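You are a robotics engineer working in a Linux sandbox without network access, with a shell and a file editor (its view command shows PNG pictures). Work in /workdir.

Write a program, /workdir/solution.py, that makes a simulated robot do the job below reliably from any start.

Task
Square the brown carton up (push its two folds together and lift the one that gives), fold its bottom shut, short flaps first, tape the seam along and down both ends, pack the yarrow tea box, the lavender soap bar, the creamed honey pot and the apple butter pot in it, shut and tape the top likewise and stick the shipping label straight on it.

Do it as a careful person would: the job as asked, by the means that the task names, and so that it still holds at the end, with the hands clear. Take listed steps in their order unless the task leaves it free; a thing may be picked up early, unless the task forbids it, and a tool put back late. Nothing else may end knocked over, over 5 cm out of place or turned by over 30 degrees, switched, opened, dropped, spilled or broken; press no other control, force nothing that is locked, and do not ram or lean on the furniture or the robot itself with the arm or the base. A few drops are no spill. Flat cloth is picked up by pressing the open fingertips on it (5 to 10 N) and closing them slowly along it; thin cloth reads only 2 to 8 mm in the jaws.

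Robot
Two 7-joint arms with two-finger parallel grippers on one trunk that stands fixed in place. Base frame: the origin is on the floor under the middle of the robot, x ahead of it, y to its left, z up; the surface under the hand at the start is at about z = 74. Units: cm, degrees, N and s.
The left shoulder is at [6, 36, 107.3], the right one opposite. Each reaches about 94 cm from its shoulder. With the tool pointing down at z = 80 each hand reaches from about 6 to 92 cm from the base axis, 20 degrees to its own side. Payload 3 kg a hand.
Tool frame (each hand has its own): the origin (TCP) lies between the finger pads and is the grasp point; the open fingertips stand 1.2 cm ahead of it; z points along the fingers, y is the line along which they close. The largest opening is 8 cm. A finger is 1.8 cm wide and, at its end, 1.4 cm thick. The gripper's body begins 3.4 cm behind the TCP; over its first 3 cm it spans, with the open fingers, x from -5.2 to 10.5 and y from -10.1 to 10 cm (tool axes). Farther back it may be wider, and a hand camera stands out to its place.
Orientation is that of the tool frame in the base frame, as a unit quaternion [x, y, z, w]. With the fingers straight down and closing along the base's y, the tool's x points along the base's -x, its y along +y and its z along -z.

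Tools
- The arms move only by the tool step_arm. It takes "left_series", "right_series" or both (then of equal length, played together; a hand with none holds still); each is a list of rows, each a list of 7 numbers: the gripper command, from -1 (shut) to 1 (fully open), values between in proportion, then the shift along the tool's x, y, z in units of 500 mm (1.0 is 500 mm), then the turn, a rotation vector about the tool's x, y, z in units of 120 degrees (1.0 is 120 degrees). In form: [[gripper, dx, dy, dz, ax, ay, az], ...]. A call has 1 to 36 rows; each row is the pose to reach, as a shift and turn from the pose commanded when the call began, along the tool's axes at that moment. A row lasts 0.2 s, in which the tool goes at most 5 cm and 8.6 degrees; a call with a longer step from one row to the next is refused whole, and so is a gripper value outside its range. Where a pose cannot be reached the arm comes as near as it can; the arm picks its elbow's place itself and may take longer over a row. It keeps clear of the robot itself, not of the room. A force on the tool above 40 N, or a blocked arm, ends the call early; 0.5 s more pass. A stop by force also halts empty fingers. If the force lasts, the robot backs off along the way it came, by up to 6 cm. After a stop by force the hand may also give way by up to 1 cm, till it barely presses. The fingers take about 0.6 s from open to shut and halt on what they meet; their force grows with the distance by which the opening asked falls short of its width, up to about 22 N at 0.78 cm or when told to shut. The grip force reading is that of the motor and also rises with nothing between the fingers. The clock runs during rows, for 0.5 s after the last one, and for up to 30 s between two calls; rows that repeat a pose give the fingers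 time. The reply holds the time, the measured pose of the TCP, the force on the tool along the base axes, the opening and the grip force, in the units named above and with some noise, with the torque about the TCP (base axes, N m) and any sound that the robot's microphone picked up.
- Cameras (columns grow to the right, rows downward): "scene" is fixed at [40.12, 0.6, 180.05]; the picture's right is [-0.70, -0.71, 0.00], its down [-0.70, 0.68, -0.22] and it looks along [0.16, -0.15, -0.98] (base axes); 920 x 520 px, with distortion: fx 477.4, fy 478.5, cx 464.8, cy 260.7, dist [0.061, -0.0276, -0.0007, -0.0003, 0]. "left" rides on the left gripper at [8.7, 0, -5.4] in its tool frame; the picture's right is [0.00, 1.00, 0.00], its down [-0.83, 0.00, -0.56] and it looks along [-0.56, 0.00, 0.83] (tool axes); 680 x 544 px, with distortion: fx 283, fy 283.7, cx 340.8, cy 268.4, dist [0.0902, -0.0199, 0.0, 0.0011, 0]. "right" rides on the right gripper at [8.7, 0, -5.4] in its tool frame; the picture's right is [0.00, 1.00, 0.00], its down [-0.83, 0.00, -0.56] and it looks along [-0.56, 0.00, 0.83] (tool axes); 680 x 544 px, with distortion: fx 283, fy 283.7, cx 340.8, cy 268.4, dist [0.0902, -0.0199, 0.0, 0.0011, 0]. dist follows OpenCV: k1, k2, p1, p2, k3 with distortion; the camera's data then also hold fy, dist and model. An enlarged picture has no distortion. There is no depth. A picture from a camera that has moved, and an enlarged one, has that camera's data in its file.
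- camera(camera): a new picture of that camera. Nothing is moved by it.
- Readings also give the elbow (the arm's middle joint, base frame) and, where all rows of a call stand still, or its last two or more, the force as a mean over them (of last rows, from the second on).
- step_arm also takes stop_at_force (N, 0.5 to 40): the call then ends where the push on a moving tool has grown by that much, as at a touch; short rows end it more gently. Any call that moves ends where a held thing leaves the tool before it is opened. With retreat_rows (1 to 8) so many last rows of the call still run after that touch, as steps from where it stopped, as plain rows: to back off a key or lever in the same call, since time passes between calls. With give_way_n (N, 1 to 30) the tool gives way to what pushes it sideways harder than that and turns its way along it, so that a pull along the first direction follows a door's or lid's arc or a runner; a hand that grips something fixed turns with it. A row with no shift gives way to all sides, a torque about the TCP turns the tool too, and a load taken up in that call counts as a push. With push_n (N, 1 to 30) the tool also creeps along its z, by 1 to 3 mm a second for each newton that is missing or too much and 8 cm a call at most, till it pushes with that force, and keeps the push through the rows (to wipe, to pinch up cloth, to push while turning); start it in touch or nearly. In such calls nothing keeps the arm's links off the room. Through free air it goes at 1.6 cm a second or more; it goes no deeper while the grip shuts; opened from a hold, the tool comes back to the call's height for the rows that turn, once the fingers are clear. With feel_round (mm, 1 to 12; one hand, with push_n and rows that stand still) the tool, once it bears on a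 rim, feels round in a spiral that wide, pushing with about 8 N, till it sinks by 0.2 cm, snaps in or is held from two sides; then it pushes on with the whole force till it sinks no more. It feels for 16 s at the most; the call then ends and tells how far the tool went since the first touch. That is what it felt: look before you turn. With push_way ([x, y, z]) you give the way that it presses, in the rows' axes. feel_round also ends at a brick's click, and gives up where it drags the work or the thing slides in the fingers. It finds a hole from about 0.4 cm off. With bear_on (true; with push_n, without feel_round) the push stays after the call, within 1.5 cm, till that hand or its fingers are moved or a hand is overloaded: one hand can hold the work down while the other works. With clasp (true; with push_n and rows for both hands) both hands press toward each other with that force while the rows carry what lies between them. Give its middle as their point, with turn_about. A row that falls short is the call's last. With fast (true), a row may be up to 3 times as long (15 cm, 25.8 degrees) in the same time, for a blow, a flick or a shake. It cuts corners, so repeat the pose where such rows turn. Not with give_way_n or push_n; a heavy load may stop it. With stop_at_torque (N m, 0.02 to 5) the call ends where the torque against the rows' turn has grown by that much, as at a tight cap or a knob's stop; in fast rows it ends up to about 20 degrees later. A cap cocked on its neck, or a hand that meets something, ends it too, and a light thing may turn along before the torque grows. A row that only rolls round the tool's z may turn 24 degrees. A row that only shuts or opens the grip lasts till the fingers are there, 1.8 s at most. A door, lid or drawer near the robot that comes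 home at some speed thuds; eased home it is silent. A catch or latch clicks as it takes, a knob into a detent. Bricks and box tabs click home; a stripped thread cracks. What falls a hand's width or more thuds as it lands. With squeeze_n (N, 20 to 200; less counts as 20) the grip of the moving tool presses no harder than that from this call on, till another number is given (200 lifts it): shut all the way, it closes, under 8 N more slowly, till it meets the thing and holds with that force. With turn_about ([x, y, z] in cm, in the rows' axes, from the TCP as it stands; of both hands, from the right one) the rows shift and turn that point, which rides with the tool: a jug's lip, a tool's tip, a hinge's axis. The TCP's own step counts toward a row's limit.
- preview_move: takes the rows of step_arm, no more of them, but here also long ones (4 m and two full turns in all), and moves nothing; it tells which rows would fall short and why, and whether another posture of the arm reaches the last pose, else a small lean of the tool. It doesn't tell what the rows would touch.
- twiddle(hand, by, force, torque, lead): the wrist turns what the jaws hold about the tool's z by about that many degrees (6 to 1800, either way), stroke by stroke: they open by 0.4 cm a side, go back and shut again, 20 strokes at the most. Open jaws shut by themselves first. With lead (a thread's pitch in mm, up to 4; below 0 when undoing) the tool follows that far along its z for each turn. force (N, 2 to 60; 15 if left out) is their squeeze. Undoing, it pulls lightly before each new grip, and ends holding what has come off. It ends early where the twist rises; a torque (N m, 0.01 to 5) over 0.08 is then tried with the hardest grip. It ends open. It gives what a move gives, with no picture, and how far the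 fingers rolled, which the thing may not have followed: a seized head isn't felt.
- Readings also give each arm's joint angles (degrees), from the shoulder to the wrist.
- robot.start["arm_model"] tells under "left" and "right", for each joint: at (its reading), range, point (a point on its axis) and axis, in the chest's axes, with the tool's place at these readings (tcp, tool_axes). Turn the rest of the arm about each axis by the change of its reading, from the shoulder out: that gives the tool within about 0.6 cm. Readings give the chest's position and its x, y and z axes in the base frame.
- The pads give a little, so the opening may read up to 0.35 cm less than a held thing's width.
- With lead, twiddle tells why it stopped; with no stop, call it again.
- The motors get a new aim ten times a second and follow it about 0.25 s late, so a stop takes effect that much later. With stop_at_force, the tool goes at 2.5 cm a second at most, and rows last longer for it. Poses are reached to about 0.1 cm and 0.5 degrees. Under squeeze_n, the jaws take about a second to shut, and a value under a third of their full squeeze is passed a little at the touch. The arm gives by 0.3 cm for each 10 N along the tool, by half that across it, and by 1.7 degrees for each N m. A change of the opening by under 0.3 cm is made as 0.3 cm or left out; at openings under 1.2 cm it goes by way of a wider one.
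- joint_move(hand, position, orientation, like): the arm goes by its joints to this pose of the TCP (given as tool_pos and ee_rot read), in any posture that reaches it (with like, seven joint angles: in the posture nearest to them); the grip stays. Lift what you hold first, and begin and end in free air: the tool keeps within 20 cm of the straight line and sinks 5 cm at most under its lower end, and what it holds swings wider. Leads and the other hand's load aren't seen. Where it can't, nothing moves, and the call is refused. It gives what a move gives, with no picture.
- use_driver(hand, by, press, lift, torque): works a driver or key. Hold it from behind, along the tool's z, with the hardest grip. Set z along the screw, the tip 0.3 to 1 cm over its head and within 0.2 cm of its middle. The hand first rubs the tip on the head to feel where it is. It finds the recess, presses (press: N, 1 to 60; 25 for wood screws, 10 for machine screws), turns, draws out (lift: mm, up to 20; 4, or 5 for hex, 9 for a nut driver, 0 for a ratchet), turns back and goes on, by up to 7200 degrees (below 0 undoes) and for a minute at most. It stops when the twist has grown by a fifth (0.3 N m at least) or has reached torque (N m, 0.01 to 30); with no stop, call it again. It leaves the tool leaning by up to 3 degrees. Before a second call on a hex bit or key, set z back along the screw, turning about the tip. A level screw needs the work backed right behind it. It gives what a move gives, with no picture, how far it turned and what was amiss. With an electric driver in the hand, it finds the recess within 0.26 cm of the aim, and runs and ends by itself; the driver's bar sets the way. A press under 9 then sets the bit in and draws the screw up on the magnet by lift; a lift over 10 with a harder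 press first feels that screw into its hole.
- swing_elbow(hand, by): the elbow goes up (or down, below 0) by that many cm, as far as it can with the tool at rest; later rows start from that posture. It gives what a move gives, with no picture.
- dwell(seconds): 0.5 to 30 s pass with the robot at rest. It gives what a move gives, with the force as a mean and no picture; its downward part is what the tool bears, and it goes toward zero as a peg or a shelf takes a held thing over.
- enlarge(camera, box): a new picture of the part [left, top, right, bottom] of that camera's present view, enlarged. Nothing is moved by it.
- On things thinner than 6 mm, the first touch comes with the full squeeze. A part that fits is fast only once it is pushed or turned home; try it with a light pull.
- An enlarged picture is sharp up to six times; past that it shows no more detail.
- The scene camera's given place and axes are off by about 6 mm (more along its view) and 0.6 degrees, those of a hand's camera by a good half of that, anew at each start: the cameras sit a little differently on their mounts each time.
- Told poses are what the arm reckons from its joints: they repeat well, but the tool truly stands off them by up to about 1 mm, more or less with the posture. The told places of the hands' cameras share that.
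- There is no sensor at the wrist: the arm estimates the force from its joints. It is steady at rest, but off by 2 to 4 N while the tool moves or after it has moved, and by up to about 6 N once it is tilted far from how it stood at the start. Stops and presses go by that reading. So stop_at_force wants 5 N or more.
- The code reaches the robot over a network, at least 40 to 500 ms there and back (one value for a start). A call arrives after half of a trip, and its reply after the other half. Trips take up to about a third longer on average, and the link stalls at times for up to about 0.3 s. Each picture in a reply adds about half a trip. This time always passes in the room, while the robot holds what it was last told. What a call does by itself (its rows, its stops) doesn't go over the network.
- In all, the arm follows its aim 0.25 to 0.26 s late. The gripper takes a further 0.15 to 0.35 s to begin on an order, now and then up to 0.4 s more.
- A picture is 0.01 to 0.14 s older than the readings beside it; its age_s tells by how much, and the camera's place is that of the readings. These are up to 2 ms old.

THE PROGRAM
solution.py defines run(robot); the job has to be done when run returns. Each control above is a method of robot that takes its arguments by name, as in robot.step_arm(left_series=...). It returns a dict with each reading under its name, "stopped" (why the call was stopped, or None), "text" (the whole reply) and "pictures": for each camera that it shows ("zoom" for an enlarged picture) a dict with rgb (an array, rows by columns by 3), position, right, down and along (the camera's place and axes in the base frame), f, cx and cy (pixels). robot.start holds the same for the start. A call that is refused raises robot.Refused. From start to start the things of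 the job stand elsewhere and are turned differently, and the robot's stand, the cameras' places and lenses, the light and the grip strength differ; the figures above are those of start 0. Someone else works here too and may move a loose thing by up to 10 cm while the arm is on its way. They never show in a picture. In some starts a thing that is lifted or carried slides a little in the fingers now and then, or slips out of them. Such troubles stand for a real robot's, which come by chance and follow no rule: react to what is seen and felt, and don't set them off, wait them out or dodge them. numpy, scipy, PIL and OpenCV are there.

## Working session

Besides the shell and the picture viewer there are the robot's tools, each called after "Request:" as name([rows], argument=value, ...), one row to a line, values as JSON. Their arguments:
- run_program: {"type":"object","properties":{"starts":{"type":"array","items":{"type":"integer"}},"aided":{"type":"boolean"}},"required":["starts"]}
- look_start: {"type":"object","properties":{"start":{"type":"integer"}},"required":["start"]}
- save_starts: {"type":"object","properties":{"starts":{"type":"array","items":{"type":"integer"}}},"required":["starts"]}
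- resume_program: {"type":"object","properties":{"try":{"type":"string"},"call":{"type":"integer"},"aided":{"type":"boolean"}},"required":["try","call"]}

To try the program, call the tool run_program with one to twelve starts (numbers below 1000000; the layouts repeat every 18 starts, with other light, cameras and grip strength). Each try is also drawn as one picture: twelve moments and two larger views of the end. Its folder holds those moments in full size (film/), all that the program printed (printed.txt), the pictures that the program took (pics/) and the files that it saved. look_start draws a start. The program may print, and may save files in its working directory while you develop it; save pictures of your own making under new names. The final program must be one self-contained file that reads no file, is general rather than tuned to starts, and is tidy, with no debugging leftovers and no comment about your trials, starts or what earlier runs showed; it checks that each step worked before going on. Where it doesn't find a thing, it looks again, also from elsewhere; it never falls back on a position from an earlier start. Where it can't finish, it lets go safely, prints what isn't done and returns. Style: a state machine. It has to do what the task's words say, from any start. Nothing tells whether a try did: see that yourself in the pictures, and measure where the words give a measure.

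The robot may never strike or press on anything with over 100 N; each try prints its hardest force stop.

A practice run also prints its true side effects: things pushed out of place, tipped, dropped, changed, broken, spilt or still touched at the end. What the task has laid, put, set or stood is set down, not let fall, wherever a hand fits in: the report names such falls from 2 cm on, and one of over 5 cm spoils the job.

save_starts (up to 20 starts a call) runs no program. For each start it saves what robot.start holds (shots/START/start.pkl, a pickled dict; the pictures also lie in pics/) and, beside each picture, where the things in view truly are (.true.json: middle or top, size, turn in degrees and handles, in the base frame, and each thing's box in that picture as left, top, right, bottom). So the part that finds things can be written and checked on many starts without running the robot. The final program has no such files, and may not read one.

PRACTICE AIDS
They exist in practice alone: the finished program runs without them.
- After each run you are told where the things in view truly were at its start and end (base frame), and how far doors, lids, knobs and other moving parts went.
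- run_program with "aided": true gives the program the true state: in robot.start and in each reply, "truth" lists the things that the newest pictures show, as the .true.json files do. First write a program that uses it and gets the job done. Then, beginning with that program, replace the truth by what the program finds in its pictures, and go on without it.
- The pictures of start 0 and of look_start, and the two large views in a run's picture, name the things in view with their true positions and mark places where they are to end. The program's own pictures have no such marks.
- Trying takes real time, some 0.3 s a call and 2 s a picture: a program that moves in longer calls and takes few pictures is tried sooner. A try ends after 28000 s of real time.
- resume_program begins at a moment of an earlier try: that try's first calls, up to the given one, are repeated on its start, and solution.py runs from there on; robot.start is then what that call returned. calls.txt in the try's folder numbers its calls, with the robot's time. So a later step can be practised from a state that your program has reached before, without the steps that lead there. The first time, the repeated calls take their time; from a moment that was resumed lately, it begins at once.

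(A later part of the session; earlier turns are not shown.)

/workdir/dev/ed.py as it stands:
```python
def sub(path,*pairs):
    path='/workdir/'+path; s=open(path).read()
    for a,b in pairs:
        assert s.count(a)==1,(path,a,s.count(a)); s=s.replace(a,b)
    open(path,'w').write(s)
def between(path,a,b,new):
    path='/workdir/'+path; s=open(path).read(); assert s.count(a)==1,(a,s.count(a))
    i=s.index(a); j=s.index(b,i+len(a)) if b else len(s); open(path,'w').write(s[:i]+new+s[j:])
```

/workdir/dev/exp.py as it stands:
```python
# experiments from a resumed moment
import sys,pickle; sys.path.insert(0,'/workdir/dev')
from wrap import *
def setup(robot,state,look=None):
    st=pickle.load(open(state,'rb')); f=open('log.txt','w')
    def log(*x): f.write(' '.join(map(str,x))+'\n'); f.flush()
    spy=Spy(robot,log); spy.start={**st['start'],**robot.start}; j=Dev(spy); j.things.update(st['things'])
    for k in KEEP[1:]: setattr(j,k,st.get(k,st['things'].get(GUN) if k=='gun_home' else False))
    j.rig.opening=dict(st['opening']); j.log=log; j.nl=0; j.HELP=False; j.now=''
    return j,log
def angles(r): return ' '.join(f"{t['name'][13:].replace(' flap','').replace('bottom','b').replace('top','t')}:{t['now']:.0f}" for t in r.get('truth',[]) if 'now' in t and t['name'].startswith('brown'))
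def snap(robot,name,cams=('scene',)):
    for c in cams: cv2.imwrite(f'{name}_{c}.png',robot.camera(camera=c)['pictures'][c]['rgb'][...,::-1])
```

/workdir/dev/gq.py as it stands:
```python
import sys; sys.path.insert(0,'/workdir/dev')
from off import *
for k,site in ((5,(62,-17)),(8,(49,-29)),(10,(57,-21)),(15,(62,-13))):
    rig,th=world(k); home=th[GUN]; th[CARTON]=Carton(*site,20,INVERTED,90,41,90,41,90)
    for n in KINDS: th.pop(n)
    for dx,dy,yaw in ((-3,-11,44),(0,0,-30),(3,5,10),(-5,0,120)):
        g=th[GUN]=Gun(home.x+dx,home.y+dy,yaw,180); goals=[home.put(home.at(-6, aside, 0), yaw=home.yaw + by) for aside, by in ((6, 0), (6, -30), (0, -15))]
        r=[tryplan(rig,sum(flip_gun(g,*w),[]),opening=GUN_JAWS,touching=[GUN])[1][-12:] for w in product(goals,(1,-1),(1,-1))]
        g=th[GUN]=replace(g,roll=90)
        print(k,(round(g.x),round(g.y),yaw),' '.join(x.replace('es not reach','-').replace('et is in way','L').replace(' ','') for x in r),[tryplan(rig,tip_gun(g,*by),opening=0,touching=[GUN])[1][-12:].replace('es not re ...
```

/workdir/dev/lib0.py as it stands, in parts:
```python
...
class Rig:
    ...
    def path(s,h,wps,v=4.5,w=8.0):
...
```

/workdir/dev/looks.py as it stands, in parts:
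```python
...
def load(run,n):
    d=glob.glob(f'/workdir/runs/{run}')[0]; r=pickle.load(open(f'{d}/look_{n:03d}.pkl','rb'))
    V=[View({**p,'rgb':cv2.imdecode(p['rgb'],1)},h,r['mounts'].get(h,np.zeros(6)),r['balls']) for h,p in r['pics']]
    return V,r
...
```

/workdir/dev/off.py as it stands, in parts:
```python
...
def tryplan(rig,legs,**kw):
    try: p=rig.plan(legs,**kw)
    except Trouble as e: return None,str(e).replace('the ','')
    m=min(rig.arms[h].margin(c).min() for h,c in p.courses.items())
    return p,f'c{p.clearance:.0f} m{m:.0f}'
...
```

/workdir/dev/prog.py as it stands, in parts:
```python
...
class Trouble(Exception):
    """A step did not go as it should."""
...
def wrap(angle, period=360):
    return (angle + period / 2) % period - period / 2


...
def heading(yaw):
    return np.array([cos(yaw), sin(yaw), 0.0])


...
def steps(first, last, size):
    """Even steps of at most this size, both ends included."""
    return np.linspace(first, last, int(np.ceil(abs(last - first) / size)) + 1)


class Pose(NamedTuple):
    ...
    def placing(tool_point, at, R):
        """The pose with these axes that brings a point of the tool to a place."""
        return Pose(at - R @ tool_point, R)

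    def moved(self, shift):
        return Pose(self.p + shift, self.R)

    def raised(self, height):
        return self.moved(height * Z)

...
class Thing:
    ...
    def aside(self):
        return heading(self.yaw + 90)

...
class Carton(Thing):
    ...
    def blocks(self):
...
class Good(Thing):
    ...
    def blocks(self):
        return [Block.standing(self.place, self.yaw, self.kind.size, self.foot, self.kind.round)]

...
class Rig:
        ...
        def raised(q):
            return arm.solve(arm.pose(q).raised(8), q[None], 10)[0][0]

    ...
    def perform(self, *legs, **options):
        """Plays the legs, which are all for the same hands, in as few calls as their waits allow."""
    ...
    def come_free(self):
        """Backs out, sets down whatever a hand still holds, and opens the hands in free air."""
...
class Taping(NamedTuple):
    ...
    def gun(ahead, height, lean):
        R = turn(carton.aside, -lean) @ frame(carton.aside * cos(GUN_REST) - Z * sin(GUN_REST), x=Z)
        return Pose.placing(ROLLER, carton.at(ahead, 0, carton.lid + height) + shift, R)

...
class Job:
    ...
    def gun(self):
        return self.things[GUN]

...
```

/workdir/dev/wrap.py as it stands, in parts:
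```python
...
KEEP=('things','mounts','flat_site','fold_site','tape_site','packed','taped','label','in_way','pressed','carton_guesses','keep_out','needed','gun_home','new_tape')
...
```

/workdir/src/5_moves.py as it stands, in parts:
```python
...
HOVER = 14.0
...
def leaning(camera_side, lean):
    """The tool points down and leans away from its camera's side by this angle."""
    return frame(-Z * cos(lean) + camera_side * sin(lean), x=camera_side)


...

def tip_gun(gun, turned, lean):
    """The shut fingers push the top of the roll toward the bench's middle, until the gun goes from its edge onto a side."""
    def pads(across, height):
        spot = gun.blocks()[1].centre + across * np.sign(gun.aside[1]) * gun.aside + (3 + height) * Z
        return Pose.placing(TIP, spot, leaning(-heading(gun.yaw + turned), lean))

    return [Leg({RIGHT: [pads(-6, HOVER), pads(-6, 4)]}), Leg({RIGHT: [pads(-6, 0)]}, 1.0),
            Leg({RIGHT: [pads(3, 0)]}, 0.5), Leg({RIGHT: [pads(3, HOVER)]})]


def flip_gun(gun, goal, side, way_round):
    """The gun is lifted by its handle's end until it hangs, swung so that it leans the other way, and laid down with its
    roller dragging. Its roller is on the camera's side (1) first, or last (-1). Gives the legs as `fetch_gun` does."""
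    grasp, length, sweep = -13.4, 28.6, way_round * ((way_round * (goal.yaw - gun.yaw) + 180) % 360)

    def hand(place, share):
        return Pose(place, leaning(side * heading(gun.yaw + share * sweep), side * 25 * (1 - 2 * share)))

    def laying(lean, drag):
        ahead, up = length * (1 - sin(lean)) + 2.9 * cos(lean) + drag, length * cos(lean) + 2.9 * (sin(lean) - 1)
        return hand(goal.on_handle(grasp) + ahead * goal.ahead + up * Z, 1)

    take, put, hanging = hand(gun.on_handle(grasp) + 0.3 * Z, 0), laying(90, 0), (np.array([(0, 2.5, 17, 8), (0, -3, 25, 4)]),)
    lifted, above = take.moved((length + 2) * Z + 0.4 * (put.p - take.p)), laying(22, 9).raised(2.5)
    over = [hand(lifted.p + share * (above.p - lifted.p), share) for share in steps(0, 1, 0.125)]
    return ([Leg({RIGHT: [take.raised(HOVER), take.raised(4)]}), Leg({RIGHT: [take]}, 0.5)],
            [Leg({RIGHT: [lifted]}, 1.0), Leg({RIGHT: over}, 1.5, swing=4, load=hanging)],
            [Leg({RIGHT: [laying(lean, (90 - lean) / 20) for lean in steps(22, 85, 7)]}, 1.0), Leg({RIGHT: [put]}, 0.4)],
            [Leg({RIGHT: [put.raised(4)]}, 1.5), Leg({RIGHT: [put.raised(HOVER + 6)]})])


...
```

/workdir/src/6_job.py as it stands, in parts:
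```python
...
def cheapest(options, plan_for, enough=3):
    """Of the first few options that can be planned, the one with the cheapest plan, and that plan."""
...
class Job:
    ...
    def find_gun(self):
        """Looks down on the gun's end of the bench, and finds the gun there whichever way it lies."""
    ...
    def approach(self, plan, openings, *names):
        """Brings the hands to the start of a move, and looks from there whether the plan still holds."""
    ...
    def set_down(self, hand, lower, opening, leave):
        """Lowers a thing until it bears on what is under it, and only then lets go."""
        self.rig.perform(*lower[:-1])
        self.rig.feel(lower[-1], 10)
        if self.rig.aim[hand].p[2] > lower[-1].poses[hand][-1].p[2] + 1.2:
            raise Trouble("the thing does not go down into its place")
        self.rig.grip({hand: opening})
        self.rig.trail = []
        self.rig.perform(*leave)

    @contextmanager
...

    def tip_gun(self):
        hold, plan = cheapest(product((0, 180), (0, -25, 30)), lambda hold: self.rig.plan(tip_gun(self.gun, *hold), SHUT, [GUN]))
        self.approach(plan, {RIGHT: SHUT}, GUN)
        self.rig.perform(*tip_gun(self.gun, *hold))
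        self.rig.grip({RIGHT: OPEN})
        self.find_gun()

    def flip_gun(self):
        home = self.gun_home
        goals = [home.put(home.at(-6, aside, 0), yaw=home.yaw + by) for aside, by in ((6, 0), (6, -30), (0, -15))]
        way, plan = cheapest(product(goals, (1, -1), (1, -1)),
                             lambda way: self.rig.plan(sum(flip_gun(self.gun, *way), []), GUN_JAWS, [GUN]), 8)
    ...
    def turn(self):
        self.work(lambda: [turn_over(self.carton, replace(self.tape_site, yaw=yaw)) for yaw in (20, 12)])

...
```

Request:
resume_program(try="064_start81", call=108, aided=true)

```text
start 81: the program ran to its end; ended at 489 s after 51 calls; force stops 0; side effects: none; picture: runs/066_start81/film.png
truly, at the start (base frame, cm): brown carton middle [64.8, -23.2, 74.2], turned -110.0 degrees; yarrow tea box middle [56.3, 25.2, 75.8], turned 164.0 degrees; brown carton inside top [60.7, -21.6, 82.8], turned -110.0 degrees; lavender soap bar middle [50.9, 3.1, 75.3], turned 53.0 degrees; creamed honey pot middle [61.9, 9.6, 76.0], turned -7.0 degrees; apple butter pot middle [67.7, 19.1, 76.0], turned -129.0 degrees; shipping label middle [78.2, 6.3, 81.5], turned -92.0 degrees; brown carton back bottom flap middle [50.1, -35.8, 75.2], turned to 0.0 degrees (shut 90.0, open 0.0); brown carton back wall middle [58.9, -39.1, 75.2], turned to 178.0 degrees (shut 90.0, open 0.0); brown carton front bottom flap middle [56.0, -19.9, 74.2], turned to 0.0 degrees (shut 90.0, open 0.0); brown carton back top flap middle [67.7, -42.4, 75.2], turned to 0.0 degrees (shut 90.0, open 0.0); brown carton left bottom flap middle [57.6, -16.8, 74.9], turned to 0.0 degrees (shut 90.0, open 0.0); brown carton left wall middle [66.1, -19.9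, 74.9], turned to 2.0 degrees (shut 90.0, open 0.0); brown carton front top flap middle [73.6, -26.5, 74.2], turned to 0.0 degrees (shut 90.0, open 0.0); brown carton left top flap middle [74.5, -23.1, 74.9], turned to 0.0 degrees (shut 90.0, open 0.0); red tape gun middle [65.4, -64.6, 76.9], turned 10.0 degrees
truly, at the end (base frame, cm): brown carton middle [55.8, -14.9, 87.6], turned -160.0 degrees; yarrow tea box middle [56.3, 25.2, 75.8], turned 164.0 degrees; brown carton inside top [58.8, -23.0, 92.1], turned -160.0 degrees; lavender soap bar middle [50.9, 3.1, 75.3], turned 53.0 degrees; creamed honey pot middle [61.9, 9.6, 76.0], turned -7.0 degrees; apple butter pot middle [67.7, 19.1, 76.0], turned -129.0 degrees; shipping label middle [78.2, 6.3, 81.5], turned -92.0 degrees; red tape gun middle [65.2, -64.6, 76.9], turned 10.0 degrees; brown carton back wall middle [61.7, -31.3, 87.6], turned to 90.6 degrees (shut 90.0, open 0.0); brown carton back bottom flap middle [60.7, -28.6, 96.0], turned to 41.1 degrees (shut 90.0, open 0.0); brown carton back top flap middle [61.6, -31.2, 78.3], turned to 0.9 degrees (shut 90.0, open 0.0); brown carton front bottom flap middle [56.8, -17.5, 96.0], turned to 40.4 degrees (shut 90.0, open 0.0); brown carton right bottom flap middle [51.4, -25.8, 92.3], turned to 90.8 degrees (shut 90.0, open 0.0); brown carton right wall middle [47.3, -27.2, 87.6], turned to 89.4 degrees (shut 90.0, open 0.0); jar of quince middle [103.0, -63.0, 82.2], turned -86.0 degrees
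truly, parts that move: brown carton back bottom flap turns from 90 (shut) to 0 (open) degrees: 0 at the start, -123.4 to 90.3 on the way, 41.1 at the end; brown carton back wall turns from 90 (shut) to 0 (open) degrees: 178 at the start, 45 to 178 on the way, 90.6 at the end; brown carton front bottom flap turns from 90 (shut) to 0 (open) degrees: 0 at the start, -123.5 to 89.8 on the way, 40.4 at the end; brown carton back top flap turns from 90 (shut) to 0 (open) degrees: 0 at the start, -0.1 to 1 on the way, 0.9 at the end; brown carton left bottom flap turns from 90 (shut) to 0 (open) degrees: 0 at the start, 0 to 151.1 on the way, 91.3 at the end; brown carton left wall turns from 90 (shut) to 0 (open) degrees: 2 at the start, 2 to 135 on the way, 89.4 at the end; brown carton front top flap turns from 90 (shut) to 0 (open) degrees: 0 at the start, 0 to 1.5 on the way, 1 at the end; brown carton left top flap turns from 90 (shut) to 0 (open) degrees: 0 at the start, 0 to 0 on the way, -0 at the end
Not done: shutting and taping its bottom
Not done: packing the yarrow tea box
Not done: packing the lavender soap bar
Not done: packing the creamed honey pot
Not done: packing the apple butter pot
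Not done: shutting and taping its top
Not done: sticking the label on straight
```

```bash
cd /workdir; grep -v joint_move runs/066_start81/log.txt | cut -c1-130; cat > solution.py <<'EOF'
import sys; sys.path.insert(0,'/workdir/dev')
import wrap
def run(robot): wrap.run(robot,resume='/workdir/runs/065_start84/state_180.pkl',first='recover',stop_at=lambda n,j:n=='inspect' and not j.gun.roll or n=='turn')
EOF
```

```text
survey call 108 t0 real 0
recover call 108 t0 real 0
    #109 t363 step_arm r4 lF[0, 2, 3] w8.00 rF[-1, 2, -2] w7.96  
  find 2 carton bottom up sealed False seen 58.6 -23.0 20.0 89 39 91 41 86 | true 58.8 -23.1 20.0 90 41 91 40 91
  gun 4 seen 62.5 -75.8 44.4 roll 180 | true [62.6, -75.9, 76.7] 44.0 tilt 176 | 34s
flip_gun call 124 t394 real 71
  plan c15.6 m19
    #125 t404 step_arm r4 lF[0, 2, 0] w8.00 rF[0, 1, 0] w4.37  
  look 5 tape g seen 62.7 -75.8 43.9 | true 62.6 -75.9 44.0 | 5s
    #129 t409 step_arm r4 lF[0, 2, -2] w8.00 rF[-1, 1, -2] w4.37  
    #130 t412 step_arm r8 lF[0, 2, -2] w8.00 rF[-2, 1, -1] w4.37  
    #131 t415 step_arm r4 lF[0, 1, -2] w8.00 rF[-2, 0, -1] w2.18  
    #132 t423 step_arm r36 lF[1, 0, -2] w8.00 rF[-4, 1, -3] w2.18  
    #133 t431 step_arm r36 lF[-1, 1, -2] w8.00 rF[-1, -1, -3] w2.18  
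    #134 t432 step_arm r1 lF[-1, 1, -1] w8.00 rF[-2, 2, -5] w2.18  
    #135 t440 step_arm r36 lF[-1, 2, -1] w8.00 rF[0, 2, 0] w2.18  
    #136 t442 step_arm r7 lF[0, 2, -2] w8.00 rF[0, 1, -3] w2.18  
    #137 t445 step_arm r7 lF[0, 2, -2] w8.00 rF[1, 0, -2] w2.18  
    #138 t446 step_arm r4 lF[0, 2, -2] w8.00 rF[0, 0, -1] w4.41  
    #139 t449 step_arm r7 lF[-1, 3, 0] w8.00 rF[-2, 1, -2] w4.41  
  gun 7 seen 59.6 -65.8 -4.1 roll 0 | true [59.6, -65.8, 76.9] -4.0 tilt 0 | 22s
put_gun_back call 145 t457 real 193
  plan c14.5 m44
  look 8 tape g seen 59.7 -65.8 -4.0 | true 59.6 -65.8 -4.0 | 5s
    #149 t469 step_arm r4 lF[-1, 3, -1] w8.00 rF[-1, 0, -2] w4.41  
    #150 t471 step_arm r8 lF[-1, 3, -1] w8.00 rF[-1, 0, 1] w4.41  
    #151 t475 step_arm r4 lF[-1, 3, -1] w8.00 rF[-1, 0, 1] w2.18  
    #152 t477 step_arm r7 lF[-2, 3, -1] w8.00 rF[-1, 0, -6] w2.18  
    #153 t479 step_arm r4 lF[-2, 3, -1] w8.00 rF[0, 0, -5] w2.18  
    #154 t480 step_arm r2 lF[-1, 2, 0] w8.00 rF[-2, -2, -5] w2.18  
    #155 t483 step_arm r10 lF[-2, 1, -1] w8.00 rF[-1, 0, 1] w2.18  
    #156 t486 step_arm r4 lF[-1, 1, -1] w8.00 rF[0, 1, -1] w4.41  
    #157 t488 step_arm r7 lF[-1, 2, -2] w8.00 rF[-2, -1, -1] w4.41  
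  look 9 tape g seen 65.3 -64.5 10.2 | true 65.2 -64.6 10.0 | 4s
tape call 159 t488 real 245
end call 159 t488 real 245
```

View /workdir/runs/066_start81/film.png

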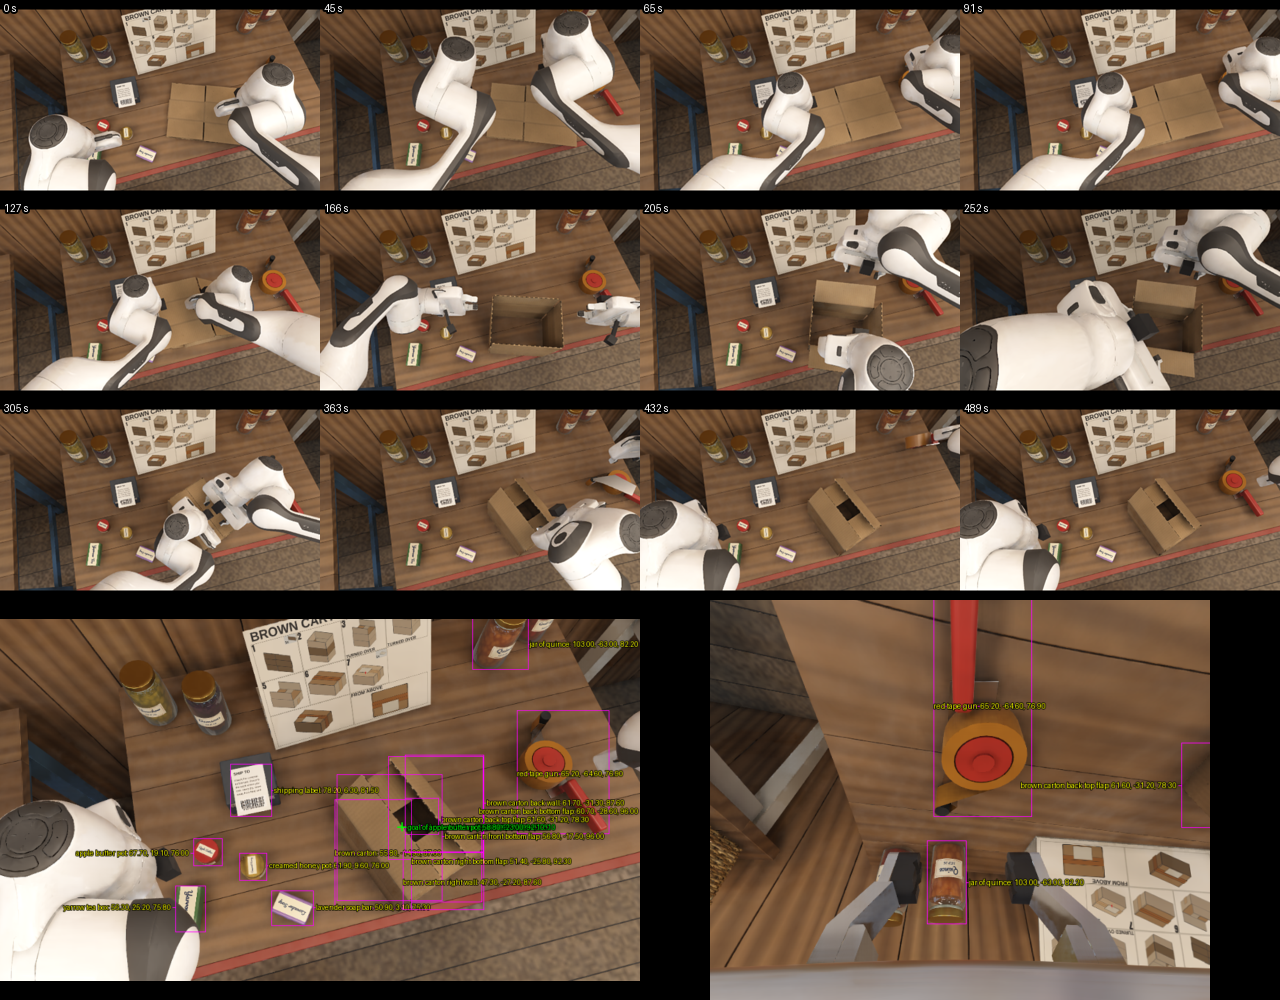

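Request:
resume_program(try="065_start84", call=180, aided=true)

```text
start 84: the program ran to its end; ended at 626 s after 63 calls; force stops 0; side effects: none; picture: runs/067_start84/film.png
truly, at the start (base frame, cm): brown carton middle [56.0, -21.5, 74.2], turned -90.0 degrees; yarrow tea box middle [61.5, -0.4, 75.8], turned 109.0 degrees; brown carton inside top [51.5, -21.5, 82.8], turned -90.0 degrees; lavender soap bar middle [62.2, 11.8, 75.3], turned 166.0 degrees; creamed honey pot middle [52.1, 19.8, 76.0], turned 59.0 degrees; apple butter pot middle [44.7, 0.2, 76.0], turned -135.0 degrees; shipping label middle [73.0, 8.0, 81.5], turned -90.0 degrees; label feeder middle [75.6, 8.0, 77.7], turned -90.0 degrees; brown carton back bottom flap middle [46.6, -38.5, 75.2], turned to 0.0 degrees (shut 90.0, open 0.0); brown carton front bottom flap middle [46.6, -21.5, 74.2], turned to 0.0 degrees (shut 90.0, open 0.0); brown carton left bottom flap middle [47.0, -18.0, 74.9], turned to 0.0 degrees (shut 90.0, open 0.0); brown carton back wall middle [56.0, -38.5, 75.2], turned to 178.0 degrees (shut 90.0, open 0.0); brown carton left wall middle [56.0, -18.0, 74.9], turned to 2.0 degrees (shut 90.0, open 0.0); brown carton back top flap middle [65.4, -38.5, 75.2], turned to 0.0 degrees (shut 90.0, open 0.0); brown carton front top flap middle [65.4, -21.5, 74.2], turned to 0.0 degrees (shut 90.0, open 0.0); brown carton left top flap middle [65.0, -18.0, 74.9], turned to 0.0 degrees (shut 90.0, open 0.0)
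truly, at the end (base frame, cm): brown carton middle [56.0, -14.5, 87.6], turned -160.0 degrees; yarrow tea box middle [43.6, 14.0, 75.8], turned 109.0 degrees; brown carton inside top [59.0, -22.6, 92.1], turned -160.0 degrees; lavender soap bar middle [62.2, 11.8, 75.3], turned 166.0 degrees; creamed honey pot middle [52.1, 19.8, 76.0], turned 59.0 degrees; apple butter pot middle [51.5, 3.9, 76.0], turned -135.0 degrees; shipping label middle [73.0, 8.0, 81.5], turned -90.0 degrees; red tape gun middle [55.4, -67.6, 78.6], turned 67.0 degrees; brown carton back wall middle [62.0, -30.8, 87.6], turned to 90.4 degrees (shut 90.0, open 0.0); brown carton back bottom flap middle [60.5, -26.7, 92.7], turned to 90.3 degrees (shut 90.0, open 0.0); brown carton right bottom flap middle [51.6, -25.4, 92.0], turned to 93.6 degrees (shut 90.0, open 0.0); brown carton right wall middle [47.6, -26.9, 87.6], turned to 89.6 degrees (shut 90.0, open 0.0); label feeder middle [75.6, 8.0, 77.7], turned -90.0 degrees; brown carton front bottom flap middle [57.5, -18.5, 92.7], turned to 90.5 degrees (shut 90.0, open 0.0); brown carton back top flap middle [62.0, -30.7, 78.3], turned to 0.8 degrees (shut 90.0, open 0.0)
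truly, parts that move: brown carton back bottom flap turns from 90 (shut) to 0 (open) degrees: 0 at the start, -121.5 to 90.5 on the way, 90.3 at the end; brown carton front bottom flap turns from 90 (shut) to 0 (open) degrees: 0 at the start, -121.4 to 90.6 on the way, 90.5 at the end; brown carton left bottom flap turns from 90 (shut) to 0 (open) degrees: 0 at the start, 0 to 147.1 on the way, 94.1 at the end; brown carton back wall turns from 90 (shut) to 0 (open) degrees: 178 at the start, 45 to 178 on the way, 90.4 at the end; brown carton left wall turns from 90 (shut) to 0 (open) degrees: 2 at the start, 2 to 135 on the way, 89.6 at the end; brown carton back top flap turns from 90 (shut) to 0 (open) degrees: 0 at the start, 0 to 1.4 on the way, 0.8 at the end; brown carton front top flap turns from 90 (shut) to 0 (open) degrees: 0 at the start, 0 to 1.4 on the way, 1.2 at the end; brown carton left top flap turns from 90 (shut) to 0 (open) degrees: 0 at the start, 0 to 0 on the way, -0 at the end
Not done: packing the yarrow tea box
Not done: packing the lavender soap bar
Not done: packing the creamed honey pot
Not done: packing the apple butter pot
Not done: shutting and taping its top
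Not done: sticking the label on straight
```

```bash
cd /workdir; grep -v joint_move runs/067_start84/log.txt | cut -c1-130; ls runs/067_start84/film
```

```text
survey call 180 t0 real 0
recover call 180 t0 real 0
    #181 t490 step_arm l4r4 lF[-1, 1, 2] w7.99 rF[2, 0, 0] w7.94  
  find 2 carton bottom up sealed True seen 58.9 -22.6 19.9 90 | true 59.0 -22.6 20.4 90
  gun 4 seen 63.2 -82.9 -0.3 roll 90 | true [63.3, -82.9, 78.6] 1.0 tilt 90 | 34s
inspect call 196 t520 real 66
  find 6 carton bottom up sealed True seen 59.0 -22.7 20.3 89 | true 59.0 -22.6 20.3 90
tip_gun call 205 t541 real 102
  plan c14.2 m33
    #206 t546 step_arm r4 lF[0, 0, 2] w7.99 rF[1, 0, 0] w0.00  
  look 7 tape g seen 63.4 -82.8 0.8 | true 63.3 -82.9 1.0 | 5s
    #212 t563 step_arm r31 lF[2, 0, 1] w7.99 rF[0, 1, 1] w0.00  
    #213 t565 step_arm r4 lF[2, 0, 1] w7.99 rF[0, 1, 1] w7.96  
  gun 9 seen 62.8 -76.3 23.1 roll 90 | true [62.8, -76.4, 78.6] 24.0 tilt 90 | 21s
tip_gun call 219 t571 real 153
  plan c14.4 m21
    #220 t579 step_arm r4 lF[0, 0, 0] w7.99 rF[1, 2, -2] w0.00  
  look 10 tape g seen 63.0 -76.3 23.5 | true 62.8 -76.4 24.0 | 4s
    #224 t591 step_arm r30 lF[0, 0, -1] w7.99 rF[0, 1, 0] w0.00  
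    #225 t593 step_arm r4 lF[-1, 1, 0] w7.99 rF[0, 1, 0] w8.01  
  gun 12 seen 59.9 -71.1 44.6 roll 90 | true [59.9, -71.2, 78.6] 46.0 tilt 90 | 20s
tip_gun call 231 t598 real 199
  plan c14.1 m32
    #232 t606 step_arm r4 lF[-1, -1, 1] w7.99 rF[1, 2, -1] w0.00  
  look 13 tape g seen 60.0 -71.1 45.3 | true 59.9 -71.2 46.0 | 5s
    #236 t618 step_arm r31 lF[0, -1, 0] w7.99 rF[0, 0, 1] w0.00  
    #237 t620 step_arm r4 lF[0, -1, 0] w7.99 rF[-1, 0, 0] w7.96  
  gun 15 seen 55.2 -67.4 65.9 roll 90 | true [55.4, -67.6, 78.6] 67.0 tilt 90 | 20s
turn call 243 t626 real 243
end call 243 t626 real 243
00_0s.png
01_49s.png
02_78s.png
03_103s.png
04_130s.png
05_167s.png
06_214s.png
07_278s.png
08_357s.png
09_425s.png
10_529s.png
11_626s.png
```

```bash
cd /workdir/dev; python3 - <<'EOF'
from ed import *
between('src/5_moves.py','def tip_gun(','def flip_gun','''def tip_gun(gun, turned, lean):
    """The gun on its edge is taken by its roll and leant toward the bench's middle, so that it comes to lie on a side.
    Gives the legs to reach for it, to lean it and to leave it."""
    way = np.sign(gun.aside[1]) * gun.aside
    take = Pose.placing(3.2 * Z, gun.blocks()[1].centre, leaning(-heading(gun.yaw + turned), lean))
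    foot = gun.at(0, 0, TABLE) + 2.6 * way
    turns = [turn(np.cross(Z, way), angle) for angle in steps(0, 48, 8)]
    leant = [Pose(foot + R @ (take.p - foot) + 0.3 * Z, R @ take.R) for R in turns]
    off = leant[-1].moved(-6 * leant[-1].R[:, 2])
    return ([Leg({RIGHT: [take.raised(HOVER), take.raised(4)]}), Leg({RIGHT: [take]}, 0.5)],
            [Leg({RIGHT: leant}, 1.0, swing=4)],
            [Leg({RIGHT: [off]}, 0.6), Leg({RIGHT: [off.raised(HOVER)]})])


''')
between('src/6_job.py','    def tip_gun(self):','    def flip_gun','''    def tip_gun(self):
        hold, plan = cheapest(product((0, 180), (0, -25, 30)),
                              lambda hold: self.rig.plan(sum(tip_gun(self.gun, *hold), []), OPEN, [GUN]))
        self.approach(plan, {RIGHT: OPEN}, GUN)
        reach, lean, leave = tip_gun(self.gun, *hold)
        self.take(RIGHT, reach, TAPE, squeeze_n=20)
        self.rig.perform(*lean)
        self.let_go(RIGHT, OPEN, leave)
        self.find_gun()

''')
sub('src/6_job.py',('''            raise Trouble("the thing does not go down into its place")
        self.rig.grip''','''            raise Trouble("the thing does not go down into its place")
        self.let_go(hand, opening, leave)

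    def let_go(self, hand, opening, leave):
        self.rig.grip'''))
sub('dev/gq.py',("tryplan(rig,tip_gun(g,*by),opening=0","tryplan(rig,sum(tip_gun(g,*by),[]),opening=8"),("r=[tryplan","r=[] and [tryplan"))
EOF
cd /workdir; python3 dev/gq.py
```

```text
5 (72, -76, 44)  ['c9 m12', 'c14 m16', '-', 'c10 m10', '-', 'c14 m25']
5 (75, -65, -30)  ['-', 'c7 m29', '-', '-', '-', 'c9 m32']
5 (78, -60, 10)  ['c4 m4', 'c10 m38', '-', 'c5 m4', '-', 'c11 m21']
5 (70, -65, 120)  ['-', '-', 'c6 m19', '-', 'c6 m9', '-']
8 (57, -80, 44)  ['c14 m20', 'c8 m21', 'c9 m43', 'c6 m12', 'have no room', 'c14 m36']
8 (60, -69, -30)  ['c7 m41', 'c5 m45', '-', 'c9 m38', '-', 'c5 m37']
8 (63, -64, 10)  ['c2 m48', 'c5 m34', 'c2 m10', 'c2 m25', 'c2 m19', 'c6 m22']
8 (55, -69, 120)  ['c10 m30', '-', 'c4 m38', 'c10 m30', 'c5 m25', '-']
10 (57, -66, 44)  ['c14 m19', 'c9 m8', 'c4 m38', 'have no room', 'have no room', 'c12 m15']
10 (60, -55, -30)  ['c4 m37', 'on is in way', '-', 'c5 m18', '-', 'on is in way']
10 (63, -50, 10)  ['on is in way', 'on is in way', 'on is in way', 'on is in way', 'on is in way', 'on is in way']
10 (55, -55, 120)  ['c8 m21', '-', 'on is in way', 'c6 m33', 'on is in way', '-']
15 (73, -81, 44)  ['-', 'c9 m7', '-', '-', '-', 'c6 m10']
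15 (76, -70, -30)  ['-', 'c12 m25', 'et is in way', '-', 'et is in way', 'c14 m28']
15 (79, -65, 10)  ['-', 'c7 m26', '-', '-', 'et is in way', 'c14 m18']
15 (71, -70, 120)  ['-', '-', 'c13 m19', '-', 'c8 m7', '-']
```

Request:
resume_program(try="065_start84", call=180, aided=true)

```text
start 84: the program ran to its end; ended at 522 s after 16 calls; force stops 0; side effects: none; picture: runs/068_start84/film.png
truly, at the start (base frame, cm): brown carton middle [56.0, -21.5, 74.2], turned -90.0 degrees; yarrow tea box middle [61.5, -0.4, 75.8], turned 109.0 degrees; brown carton inside top [51.5, -21.5, 82.8], turned -90.0 degrees; lavender soap bar middle [62.2, 11.8, 75.3], turned 166.0 degrees; creamed honey pot middle [52.1, 19.8, 76.0], turned 59.0 degrees; apple butter pot middle [44.7, 0.2, 76.0], turned -135.0 degrees; shipping label middle [73.0, 8.0, 81.5], turned -90.0 degrees; label feeder middle [75.6, 8.0, 77.7], turned -90.0 degrees; brown carton back bottom flap middle [46.6, -38.5, 75.2], turned to 0.0 degrees (shut 90.0, open 0.0); brown carton front bottom flap middle [46.6, -21.5, 74.2], turned to 0.0 degrees (shut 90.0, open 0.0); brown carton left bottom flap middle [47.0, -18.0, 74.9], turned to 0.0 degrees (shut 90.0, open 0.0); brown carton back wall middle [56.0, -38.5, 75.2], turned to 178.0 degrees (shut 90.0, open 0.0); brown carton left wall middle [56.0, -18.0, 74.9], turned to 2.0 degrees (shut 90.0, open 0.0); brown carton back top flap middle [65.4, -38.5, 75.2], turned to 0.0 degrees (shut 90.0, open 0.0); brown carton front top flap middle [65.4, -21.5, 74.2], turned to 0.0 degrees (shut 90.0, open 0.0); brown carton left top flap middle [65.0, -18.0, 74.9], turned to 0.0 degrees (shut 90.0, open 0.0)
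truly, at the end (base frame, cm): brown carton middle [56.0, -14.5, 87.6], turned -160.0 degrees; yarrow tea box middle [43.6, 14.0, 75.8], turned 109.0 degrees; brown carton inside top [59.0, -22.6, 92.1], turned -160.0 degrees; lavender soap bar middle [62.2, 11.8, 75.3], turned 166.0 degrees; creamed honey pot middle [52.1, 19.8, 76.0], turned 59.0 degrees; apple butter pot middle [51.5, 3.9, 76.0], turned -135.0 degrees; shipping label middle [73.0, 8.0, 81.5], turned -90.0 degrees; red tape gun middle [61.0, -71.4, 76.9], turned 11.0 degrees; brown carton back wall middle [62.0, -30.8, 87.6], turned to 90.4 degrees (shut 90.0, open 0.0); brown carton back bottom flap middle [60.5, -26.7, 92.7], turned to 90.3 degrees (shut 90.0, open 0.0); brown carton right bottom flap middle [51.6, -25.4, 92.0], turned to 93.6 degrees (shut 90.0, open 0.0); brown carton right wall middle [47.6, -26.9, 87.6], turned to 89.6 degrees (shut 90.0, open 0.0); label feeder middle [75.6, 8.0, 77.7], turned -90.0 degrees; brown carton front bottom flap middle [57.5, -18.5, 92.7], turned to 90.5 degrees (shut 90.0, open 0.0); brown carton back top flap middle [62.0, -30.7, 78.3], turned to 0.8 degrees (shut 90.0, open 0.0)
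truly, parts that move: brown carton back bottom flap turns from 90 (shut) to 0 (open) degrees: 0 at the start, 0 to 90.3 on the way, 90.3 at the end; brown carton front bottom flap turns from 90 (shut) to 0 (open) degrees: 0 at the start, 0 to 90.5 on the way, 90.5 at the end; brown carton left bottom flap turns from 90 (shut) to 0 (open) degrees: 0 at the start, 0 to 94.1 on the way, 94.1 at the end; brown carton back wall turns from 90 (shut) to 0 (open) degrees: 178 at the start, 90.4 to 178 on the way, 90.4 at the end; brown carton left wall turns from 90 (shut) to 0 (open) degrees: 2 at the start, 2 to 89.6 on the way, 89.6 at the end; brown carton back top flap turns from 90 (shut) to 0 (open) degrees: 0 at the start, 0 to 0.8 on the way, 0.8 at the end; brown carton front top flap turns from 90 (shut) to 0 (open) degrees: 0 at the start, 0 to 1.2 on the way, 1.2 at the end; brown carton left top flap turns from 90 (shut) to 0 (open) degrees: 0 at the start, 0 to 0 on the way, -0 at the end
Not done: shutting and taping its bottom
Not done: packing the yarrow tea box
Not done: packing the lavender soap bar
Not done: packing the creamed honey pot
Not done: packing the apple butter pot
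Not done: shutting and taping its top
Not done: sticking the label on straight
```

```bash
cd /workdir; grep -v joint_move runs/068_start84/log.txt | cut -c1-130 | tail -32
```

```text
survey call 180 t0 real 0
recover call 180 t0 real 0
    #181 t491 step_arm l4r4 lF[0, 0, 2] w7.99 rF[1, 0, 0] w7.94  
  find 2 carton bottom up sealed True seen 58.9 -22.6 20.0 90 | true 59.0 -22.6 20.4 90
  gun 4 seen 60.9 -71.3 11.3 roll 0 | true [61.0, -71.4, 76.9] 11.0 tilt 0 | 26s
inspect call 196 t521 real 55
end call 196 t521 real 55
```

```bash
cd /workdir; sed -n '203,207p' runs/067_start84/calls.txt; wc -l runs/067_start84/calls.txt; cat > solution.py <<'EOF'
import sys; sys.path.insert(0,'/workdir/dev')
import wrap
def run(robot): wrap.run(robot,resume='/workdir/runs/067_start84/state_205.pkl',stop_at=lambda n,j:n=='turn')
EOF
```

```text
203 541.4 s joint_move
204 541.6 s camera
205 542.0 s camera
206 546.3 s step_arm
207 549.1 s joint_move
243 runs/067_start84/calls.txt
```

Request:
resume_program(try="067_start84", call=205, aided=true)

```text
start 84: the program ran to its end; ended at 578 s after 20 calls; force stops 0; side effects: none; picture: runs/069_start84/film.png
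truly, at the start (base frame, cm): brown carton middle [56.0, -21.5, 74.2], turned -90.0 degrees; yarrow tea box middle [61.5, -0.4, 75.8], turned 109.0 degrees; brown carton inside top [51.5, -21.5, 82.8], turned -90.0 degrees; lavender soap bar middle [62.2, 11.8, 75.3], turned 166.0 degrees; creamed honey pot middle [52.1, 19.8, 76.0], turned 59.0 degrees; apple butter pot middle [44.7, 0.2, 76.0], turned -135.0 degrees; shipping label middle [73.0, 8.0, 81.5], turned -90.0 degrees; label feeder middle [75.6, 8.0, 77.7], turned -90.0 degrees; brown carton back bottom flap middle [46.6, -38.5, 75.2], turned to 0.0 degrees (shut 90.0, open 0.0); brown carton front bottom flap middle [46.6, -21.5, 74.2], turned to 0.0 degrees (shut 90.0, open 0.0); brown carton left bottom flap middle [47.0, -18.0, 74.9], turned to 0.0 degrees (shut 90.0, open 0.0); brown carton back wall middle [56.0, -38.5, 75.2], turned to 178.0 degrees (shut 90.0, open 0.0); brown carton left wall middle [56.0, -18.0, 74.9], turned to 2.0 degrees (shut 90.0, open 0.0); brown carton back top flap middle [65.4, -38.5, 75.2], turned to 0.0 degrees (shut 90.0, open 0.0); brown carton front top flap middle [65.4, -21.5, 74.2], turned to 0.0 degrees (shut 90.0, open 0.0); brown carton left top flap middle [65.0, -18.0, 74.9], turned to 0.0 degrees (shut 90.0, open 0.0)
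truly, at the end (base frame, cm): brown carton middle [56.0, -14.5, 87.6], turned -160.0 degrees; yarrow tea box middle [43.6, 14.0, 75.8], turned 109.0 degrees; brown carton inside top [59.0, -22.6, 92.1], turned -160.0 degrees; lavender soap bar middle [62.2, 11.8, 75.3], turned 166.0 degrees; creamed honey pot middle [52.1, 19.8, 76.0], turned 59.0 degrees; apple butter pot middle [51.5, 3.9, 76.0], turned -135.0 degrees; shipping label middle [73.0, 8.0, 81.5], turned -90.0 degrees; red tape gun middle [60.2, -71.8, 76.9], turned 17.0 degrees; brown carton back wall middle [62.0, -30.8, 87.6], turned to 90.4 degrees (shut 90.0, open 0.0); brown carton back bottom flap middle [60.5, -26.7, 92.7], turned to 90.3 degrees (shut 90.0, open 0.0); brown carton right bottom flap middle [51.6, -25.4, 92.0], turned to 93.6 degrees (shut 90.0, open 0.0); brown carton right wall middle [47.6, -26.9, 87.6], turned to 89.6 degrees (shut 90.0, open 0.0); label feeder middle [75.6, 8.0, 77.7], turned -90.0 degrees; brown carton front bottom flap middle [57.5, -18.5, 92.7], turned to 90.5 degrees (shut 90.0, open 0.0); brown carton back top flap middle [62.0, -30.7, 78.3], turned to 0.8 degrees (shut 90.0, open 0.0)
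truly, parts that move: brown carton back bottom flap turns from 90 (shut) to 0 (open) degrees: 0 at the start, 0 to 90.3 on the way, 90.3 at the end; brown carton front bottom flap turns from 90 (shut) to 0 (open) degrees: 0 at the start, 0 to 90.5 on the way, 90.5 at the end; brown carton left bottom flap turns from 90 (shut) to 0 (open) degrees: 0 at the start, 0 to 94.1 on the way, 94.1 at the end; brown carton back wall turns from 90 (shut) to 0 (open) degrees: 178 at the start, 90.4 to 178 on the way, 90.4 at the end; brown carton left wall turns from 90 (shut) to 0 (open) degrees: 2 at the start, 2 to 89.6 on the way, 89.6 at the end; brown carton back top flap turns from 90 (shut) to 0 (open) degrees: 0 at the start, 0 to 0.8 on the way, 0.8 at the end; brown carton front top flap turns from 90 (shut) to 0 (open) degrees: 0 at the start, 0 to 1.2 on the way, 1.2 at the end; brown carton left top flap turns from 90 (shut) to 0 (open) degrees: 0 at the start, 0 to 0 on the way, -0 at the end
tip_gun: the tape gun is not in sight
Not done: packing the yarrow tea box
Not done: packing the lavender soap bar
Not done: packing the creamed honey pot
Not done: packing the apple butter pot
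Not done: shutting and taping its top
Not done: sticking the label on straight
```

```bash
cd /workdir; grep -v joint_move runs/069_start84/log.txt | cut -c1-130 | tail -32
```

```text
survey call 205 t0 real 0
tip_gun call 205 t0 real 0
  plan c8.0 m21
  look 1 tape g seen 63.2 -82.9 -0.3 | true 60.2 -71.8 17.0 | 5s LOST BAD
  !! Lost: the tape gun is not in sight
recover call 210 t552 real 13
  find 3 carton bottom up sealed True seen 58.7 -22.7 20.0 90 | true 59.0 -22.6 20.4 90
  gun 5 seen 60.1 -71.6 17.0 roll 0 | true [60.2, -71.8, 76.9] 17.0 tilt 0 | 27s
turn call 225 t577 real 58
end call 225 t577 real 58
```

```bash
cd /workdir; ls runs/055_start55/state_*; ls runs/061_start55 runs/060_start55 | head -30; grep -n 'call 29[0-9]' runs/055_start55/log.txt; cat > solution.py <<'EOF'
import sys; sys.path.insert(0,'/workdir/dev')
from exp import *
def run(robot):
    st=pickle.load(open('/workdir/runs/055_start55/state_296.pkl','rb'))
    for k in KEEP: st.setdefault(k,None)
    pickle.dump(st,open('st.pkl','wb'))
    j,log=setup(robot,'st.pkl'); j.gun_home=j.things[GUN]=Gun(60.4,-59.6,10); j.put_off=set()
    j.rig.come_free(); j.find_gun()
    if j.gun.roll==90: j.tip_gun(); snap(robot,'end')
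EOF
```

```text
runs/055_start55/state_0.pkl
runs/055_start55/state_125.pkl
runs/055_start55/state_138.pkl
runs/055_start55/state_149.pkl
runs/055_start55/state_160.pkl
runs/055_start55/state_179.pkl
runs/055_start55/state_186.pkl
runs/055_start55/state_197.pkl
runs/055_start55/state_214.pkl
runs/055_start55/state_232.pkl
runs/055_start55/state_250.pkl
runs/055_start55/state_26.pkl
runs/055_start55/state_260.pkl
runs/055_start55/state_270.pkl
runs/055_start55/state_296.pkl
runs/055_start55/state_305.pkl
runs/055_start55/state_317.pkl
runs/055_start55/state_329.pkl
runs/055_start55/state_341.pkl
runs/055_start55/state_35.pkl
runs/055_start55/state_353.pkl
runs/055_start55/state_365.pkl
runs/055_start55/state_377.pkl
runs/055_start55/state_389.pkl
runs/055_start55/state_401.pkl
runs/055_start55/state_413.pkl
runs/055_start55/state_425.pkl
runs/055_start55/state_43.pkl
runs/055_start55/state_437.pkl
runs/055_start55/state_54.pkl
runs/055_start55/state_64.pkl
runs/055_start55/state_76.pkl
runs/055_start55/state_8.pkl
runs/055_start55/state_86.pkl
runs/055_start55/state_96.pkl
runs/060_start55:
calls.txt
film
film.png
log.txt
look_001.pkl
look_002.pkl
look_003.pkl
pics
printed.txt
solution.py

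runs/061_start55:
calls.txt
film
film.png
log.txt
look_001.pkl
pics
printed.txt
solution.py
291:recover call 296 t814 real 1605
```

Request:
resume_program(try="055_start55", call=296, aided=true)

```text
start 55: the program ran to its end; ended at 861 s after 24 calls; force stops 0; side effects: none; picture: runs/070_start55/film.png
truly, at the start (base frame, cm): brown carton middle [51.5, -18.8, 74.2], turned -82.0 degrees; yarrow tea box middle [70.3, -6.6, 75.8], turned 137.0 degrees; brown carton inside top [47.1, -19.4, 82.8], turned -82.0 degrees; lavender soap bar middle [57.5, 16.4, 75.3], turned -48.0 degrees; creamed honey pot middle [46.9, 6.4, 76.0], turned -151.0 degrees; apple butter pot middle [44.4, 19.4, 76.0], turned -18.0 degrees; shipping label middle [74.9, 18.7, 81.5], turned -59.0 degrees; brown carton back top flap middle [63.3, -34.2, 75.2], turned to 0.0 degrees (shut 90.0, open 0.0); brown carton back wall middle [54.0, -35.6, 75.2], turned to 178.0 degrees (shut 90.0, open 0.0); brown carton front top flap middle [60.8, -17.4, 74.2], turned to 0.0 degrees (shut 90.0, open 0.0); brown carton left top flap middle [59.9, -14.0, 74.9], turned to 0.0 degrees (shut 90.0, open 0.0); brown carton left wall middle [51.0, -15.3, 74.9], turned to 2.0 degrees (shut 90.0, open 0.0); brown carton back bottom flap middle [44.7, -37.0, 75.2], turned to 0.0 degrees (shut 90.0, open 0.0); brown carton front bottom flap middle [42.2, -20.2, 74.2], turned to 0.0 degrees (shut 90.0, open 0.0); brown carton left bottom flap middle [42.1, -16.6, 74.9], turned to 0.0 degrees (shut 90.0, open 0.0); carton leaflet middle [91.0, -26.4, 87.3], turned -93.0 degrees
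truly, at the end (base frame, cm): brown carton middle [54.0, -12.9, 79.2], turned 21.0 degrees; shipping label middle [74.9, 18.7, 81.5], turned -59.0 degrees; red tape gun middle [60.0, -59.8, 76.9], turned 29.0 degrees; brown carton back top flap middle [58.6, -25.1, 84.3], turned to 90.1 degrees (shut 90.0, open 0.0); brown carton back wall middle [60.1, -29.1, 79.2], turned to 90.2 degrees (shut 90.0, open 0.0); brown carton left top flap middle [49.7, -23.8, 83.9], turned to 90.8 degrees (shut 90.0, open 0.0); label feeder middle [77.1, 20.0, 77.7], turned -59.0 degrees; brown carton right top flap middle [64.4, -18.2, 83.9], turned to 90.0 degrees (shut 90.0, open 0.0); brown carton left wall middle [45.7, -25.3, 79.2], turned to 89.8 degrees (shut 90.0, open 0.0); brown carton front top flap middle [55.5, -16.9, 84.3], turned to 90.3 degrees (shut 90.0, open 0.0)
truly, parts that move: brown carton back top flap turns from 90 (shut) to 0 (open) degrees: 0 at the start, -119.6 to 90.3 on the way, 90.1 at the end; brown carton back wall turns from 90 (shut) to 0 (open) degrees: 178 at the start, 45 to 178 on the way, 90.2 at the end; brown carton front top flap turns from 90 (shut) to 0 (open) degrees: 0 at the start, -121.3 to 90.3 on the way, 90.3 at the end; brown carton left top flap turns from 90 (shut) to 0 (open) degrees: 0 at the start, 0 to 150.4 on the way, 90.8 at the end; brown carton left wall turns from 90 (shut) to 0 (open) degrees: 2 at the start, 2 to 135 on the way, 89.8 at the end; brown carton back bottom flap turns from 90 (shut) to 0 (open) degrees: 0 at the start, -116.3 to 90.3 on the way, 90 at the end; brown carton front bottom flap turns from 90 (shut) to 0 (open) degrees: 0 at the start, -119.5 to 90.3 on the way, 90 at the end; brown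 carton left bottom flap turns from 90 (shut) to 0 (open) degrees: 0 at the start, 0 to 147.7 on the way, 89.7 at the end
```

```bash
cd /workdir; grep -v joint_move runs/070_start55/log.txt | cut -c1-130 | tail -32
```

```text
    #1 t816 step_arm l4r4 lF[2, 0, 0] w7.96 rF[-2, 1, -2] w7.96  
  gun 2 seen 62.0 -65.1 23.3 roll 90 | true [61.7, -65.0, 78.6] 24.0 tilt 90 | 30s
  plan c7.1 m32
  look 3 tape g seen 62.0 -65.1 23.6 | true 61.7 -65.0 24.0 | 4s
    #12 t835 step_arm r4 lF[1, 0, -1] w7.96 rF[0, 0, -2] w7.96  
    #13 t837 step_arm r8 lF[1, 0, -1] w7.96 rF[0, 0, -1] w7.96  
    #14 t839 step_arm r4 lF[1, 0, -1] w7.96 rF[1, 0, -2] w5.38  
    #15 t843 step_arm r16 lF[2, 0, 0] w7.96 rF[2, 0, -4] w5.38  
    #16 t845 step_arm r4 lF[2, 0, 0] w7.96 rF[1, 2, -1] w8.00  
    #17 t848 step_arm r14 lF[2, 0, 0] w7.96 rF[-1, 0, -1] w8.00  
  gun 5 seen 60.2 -59.7 30.0 roll 0 | true [60.0, -59.8, 76.9] 29.0 tilt 0 | 25s
```

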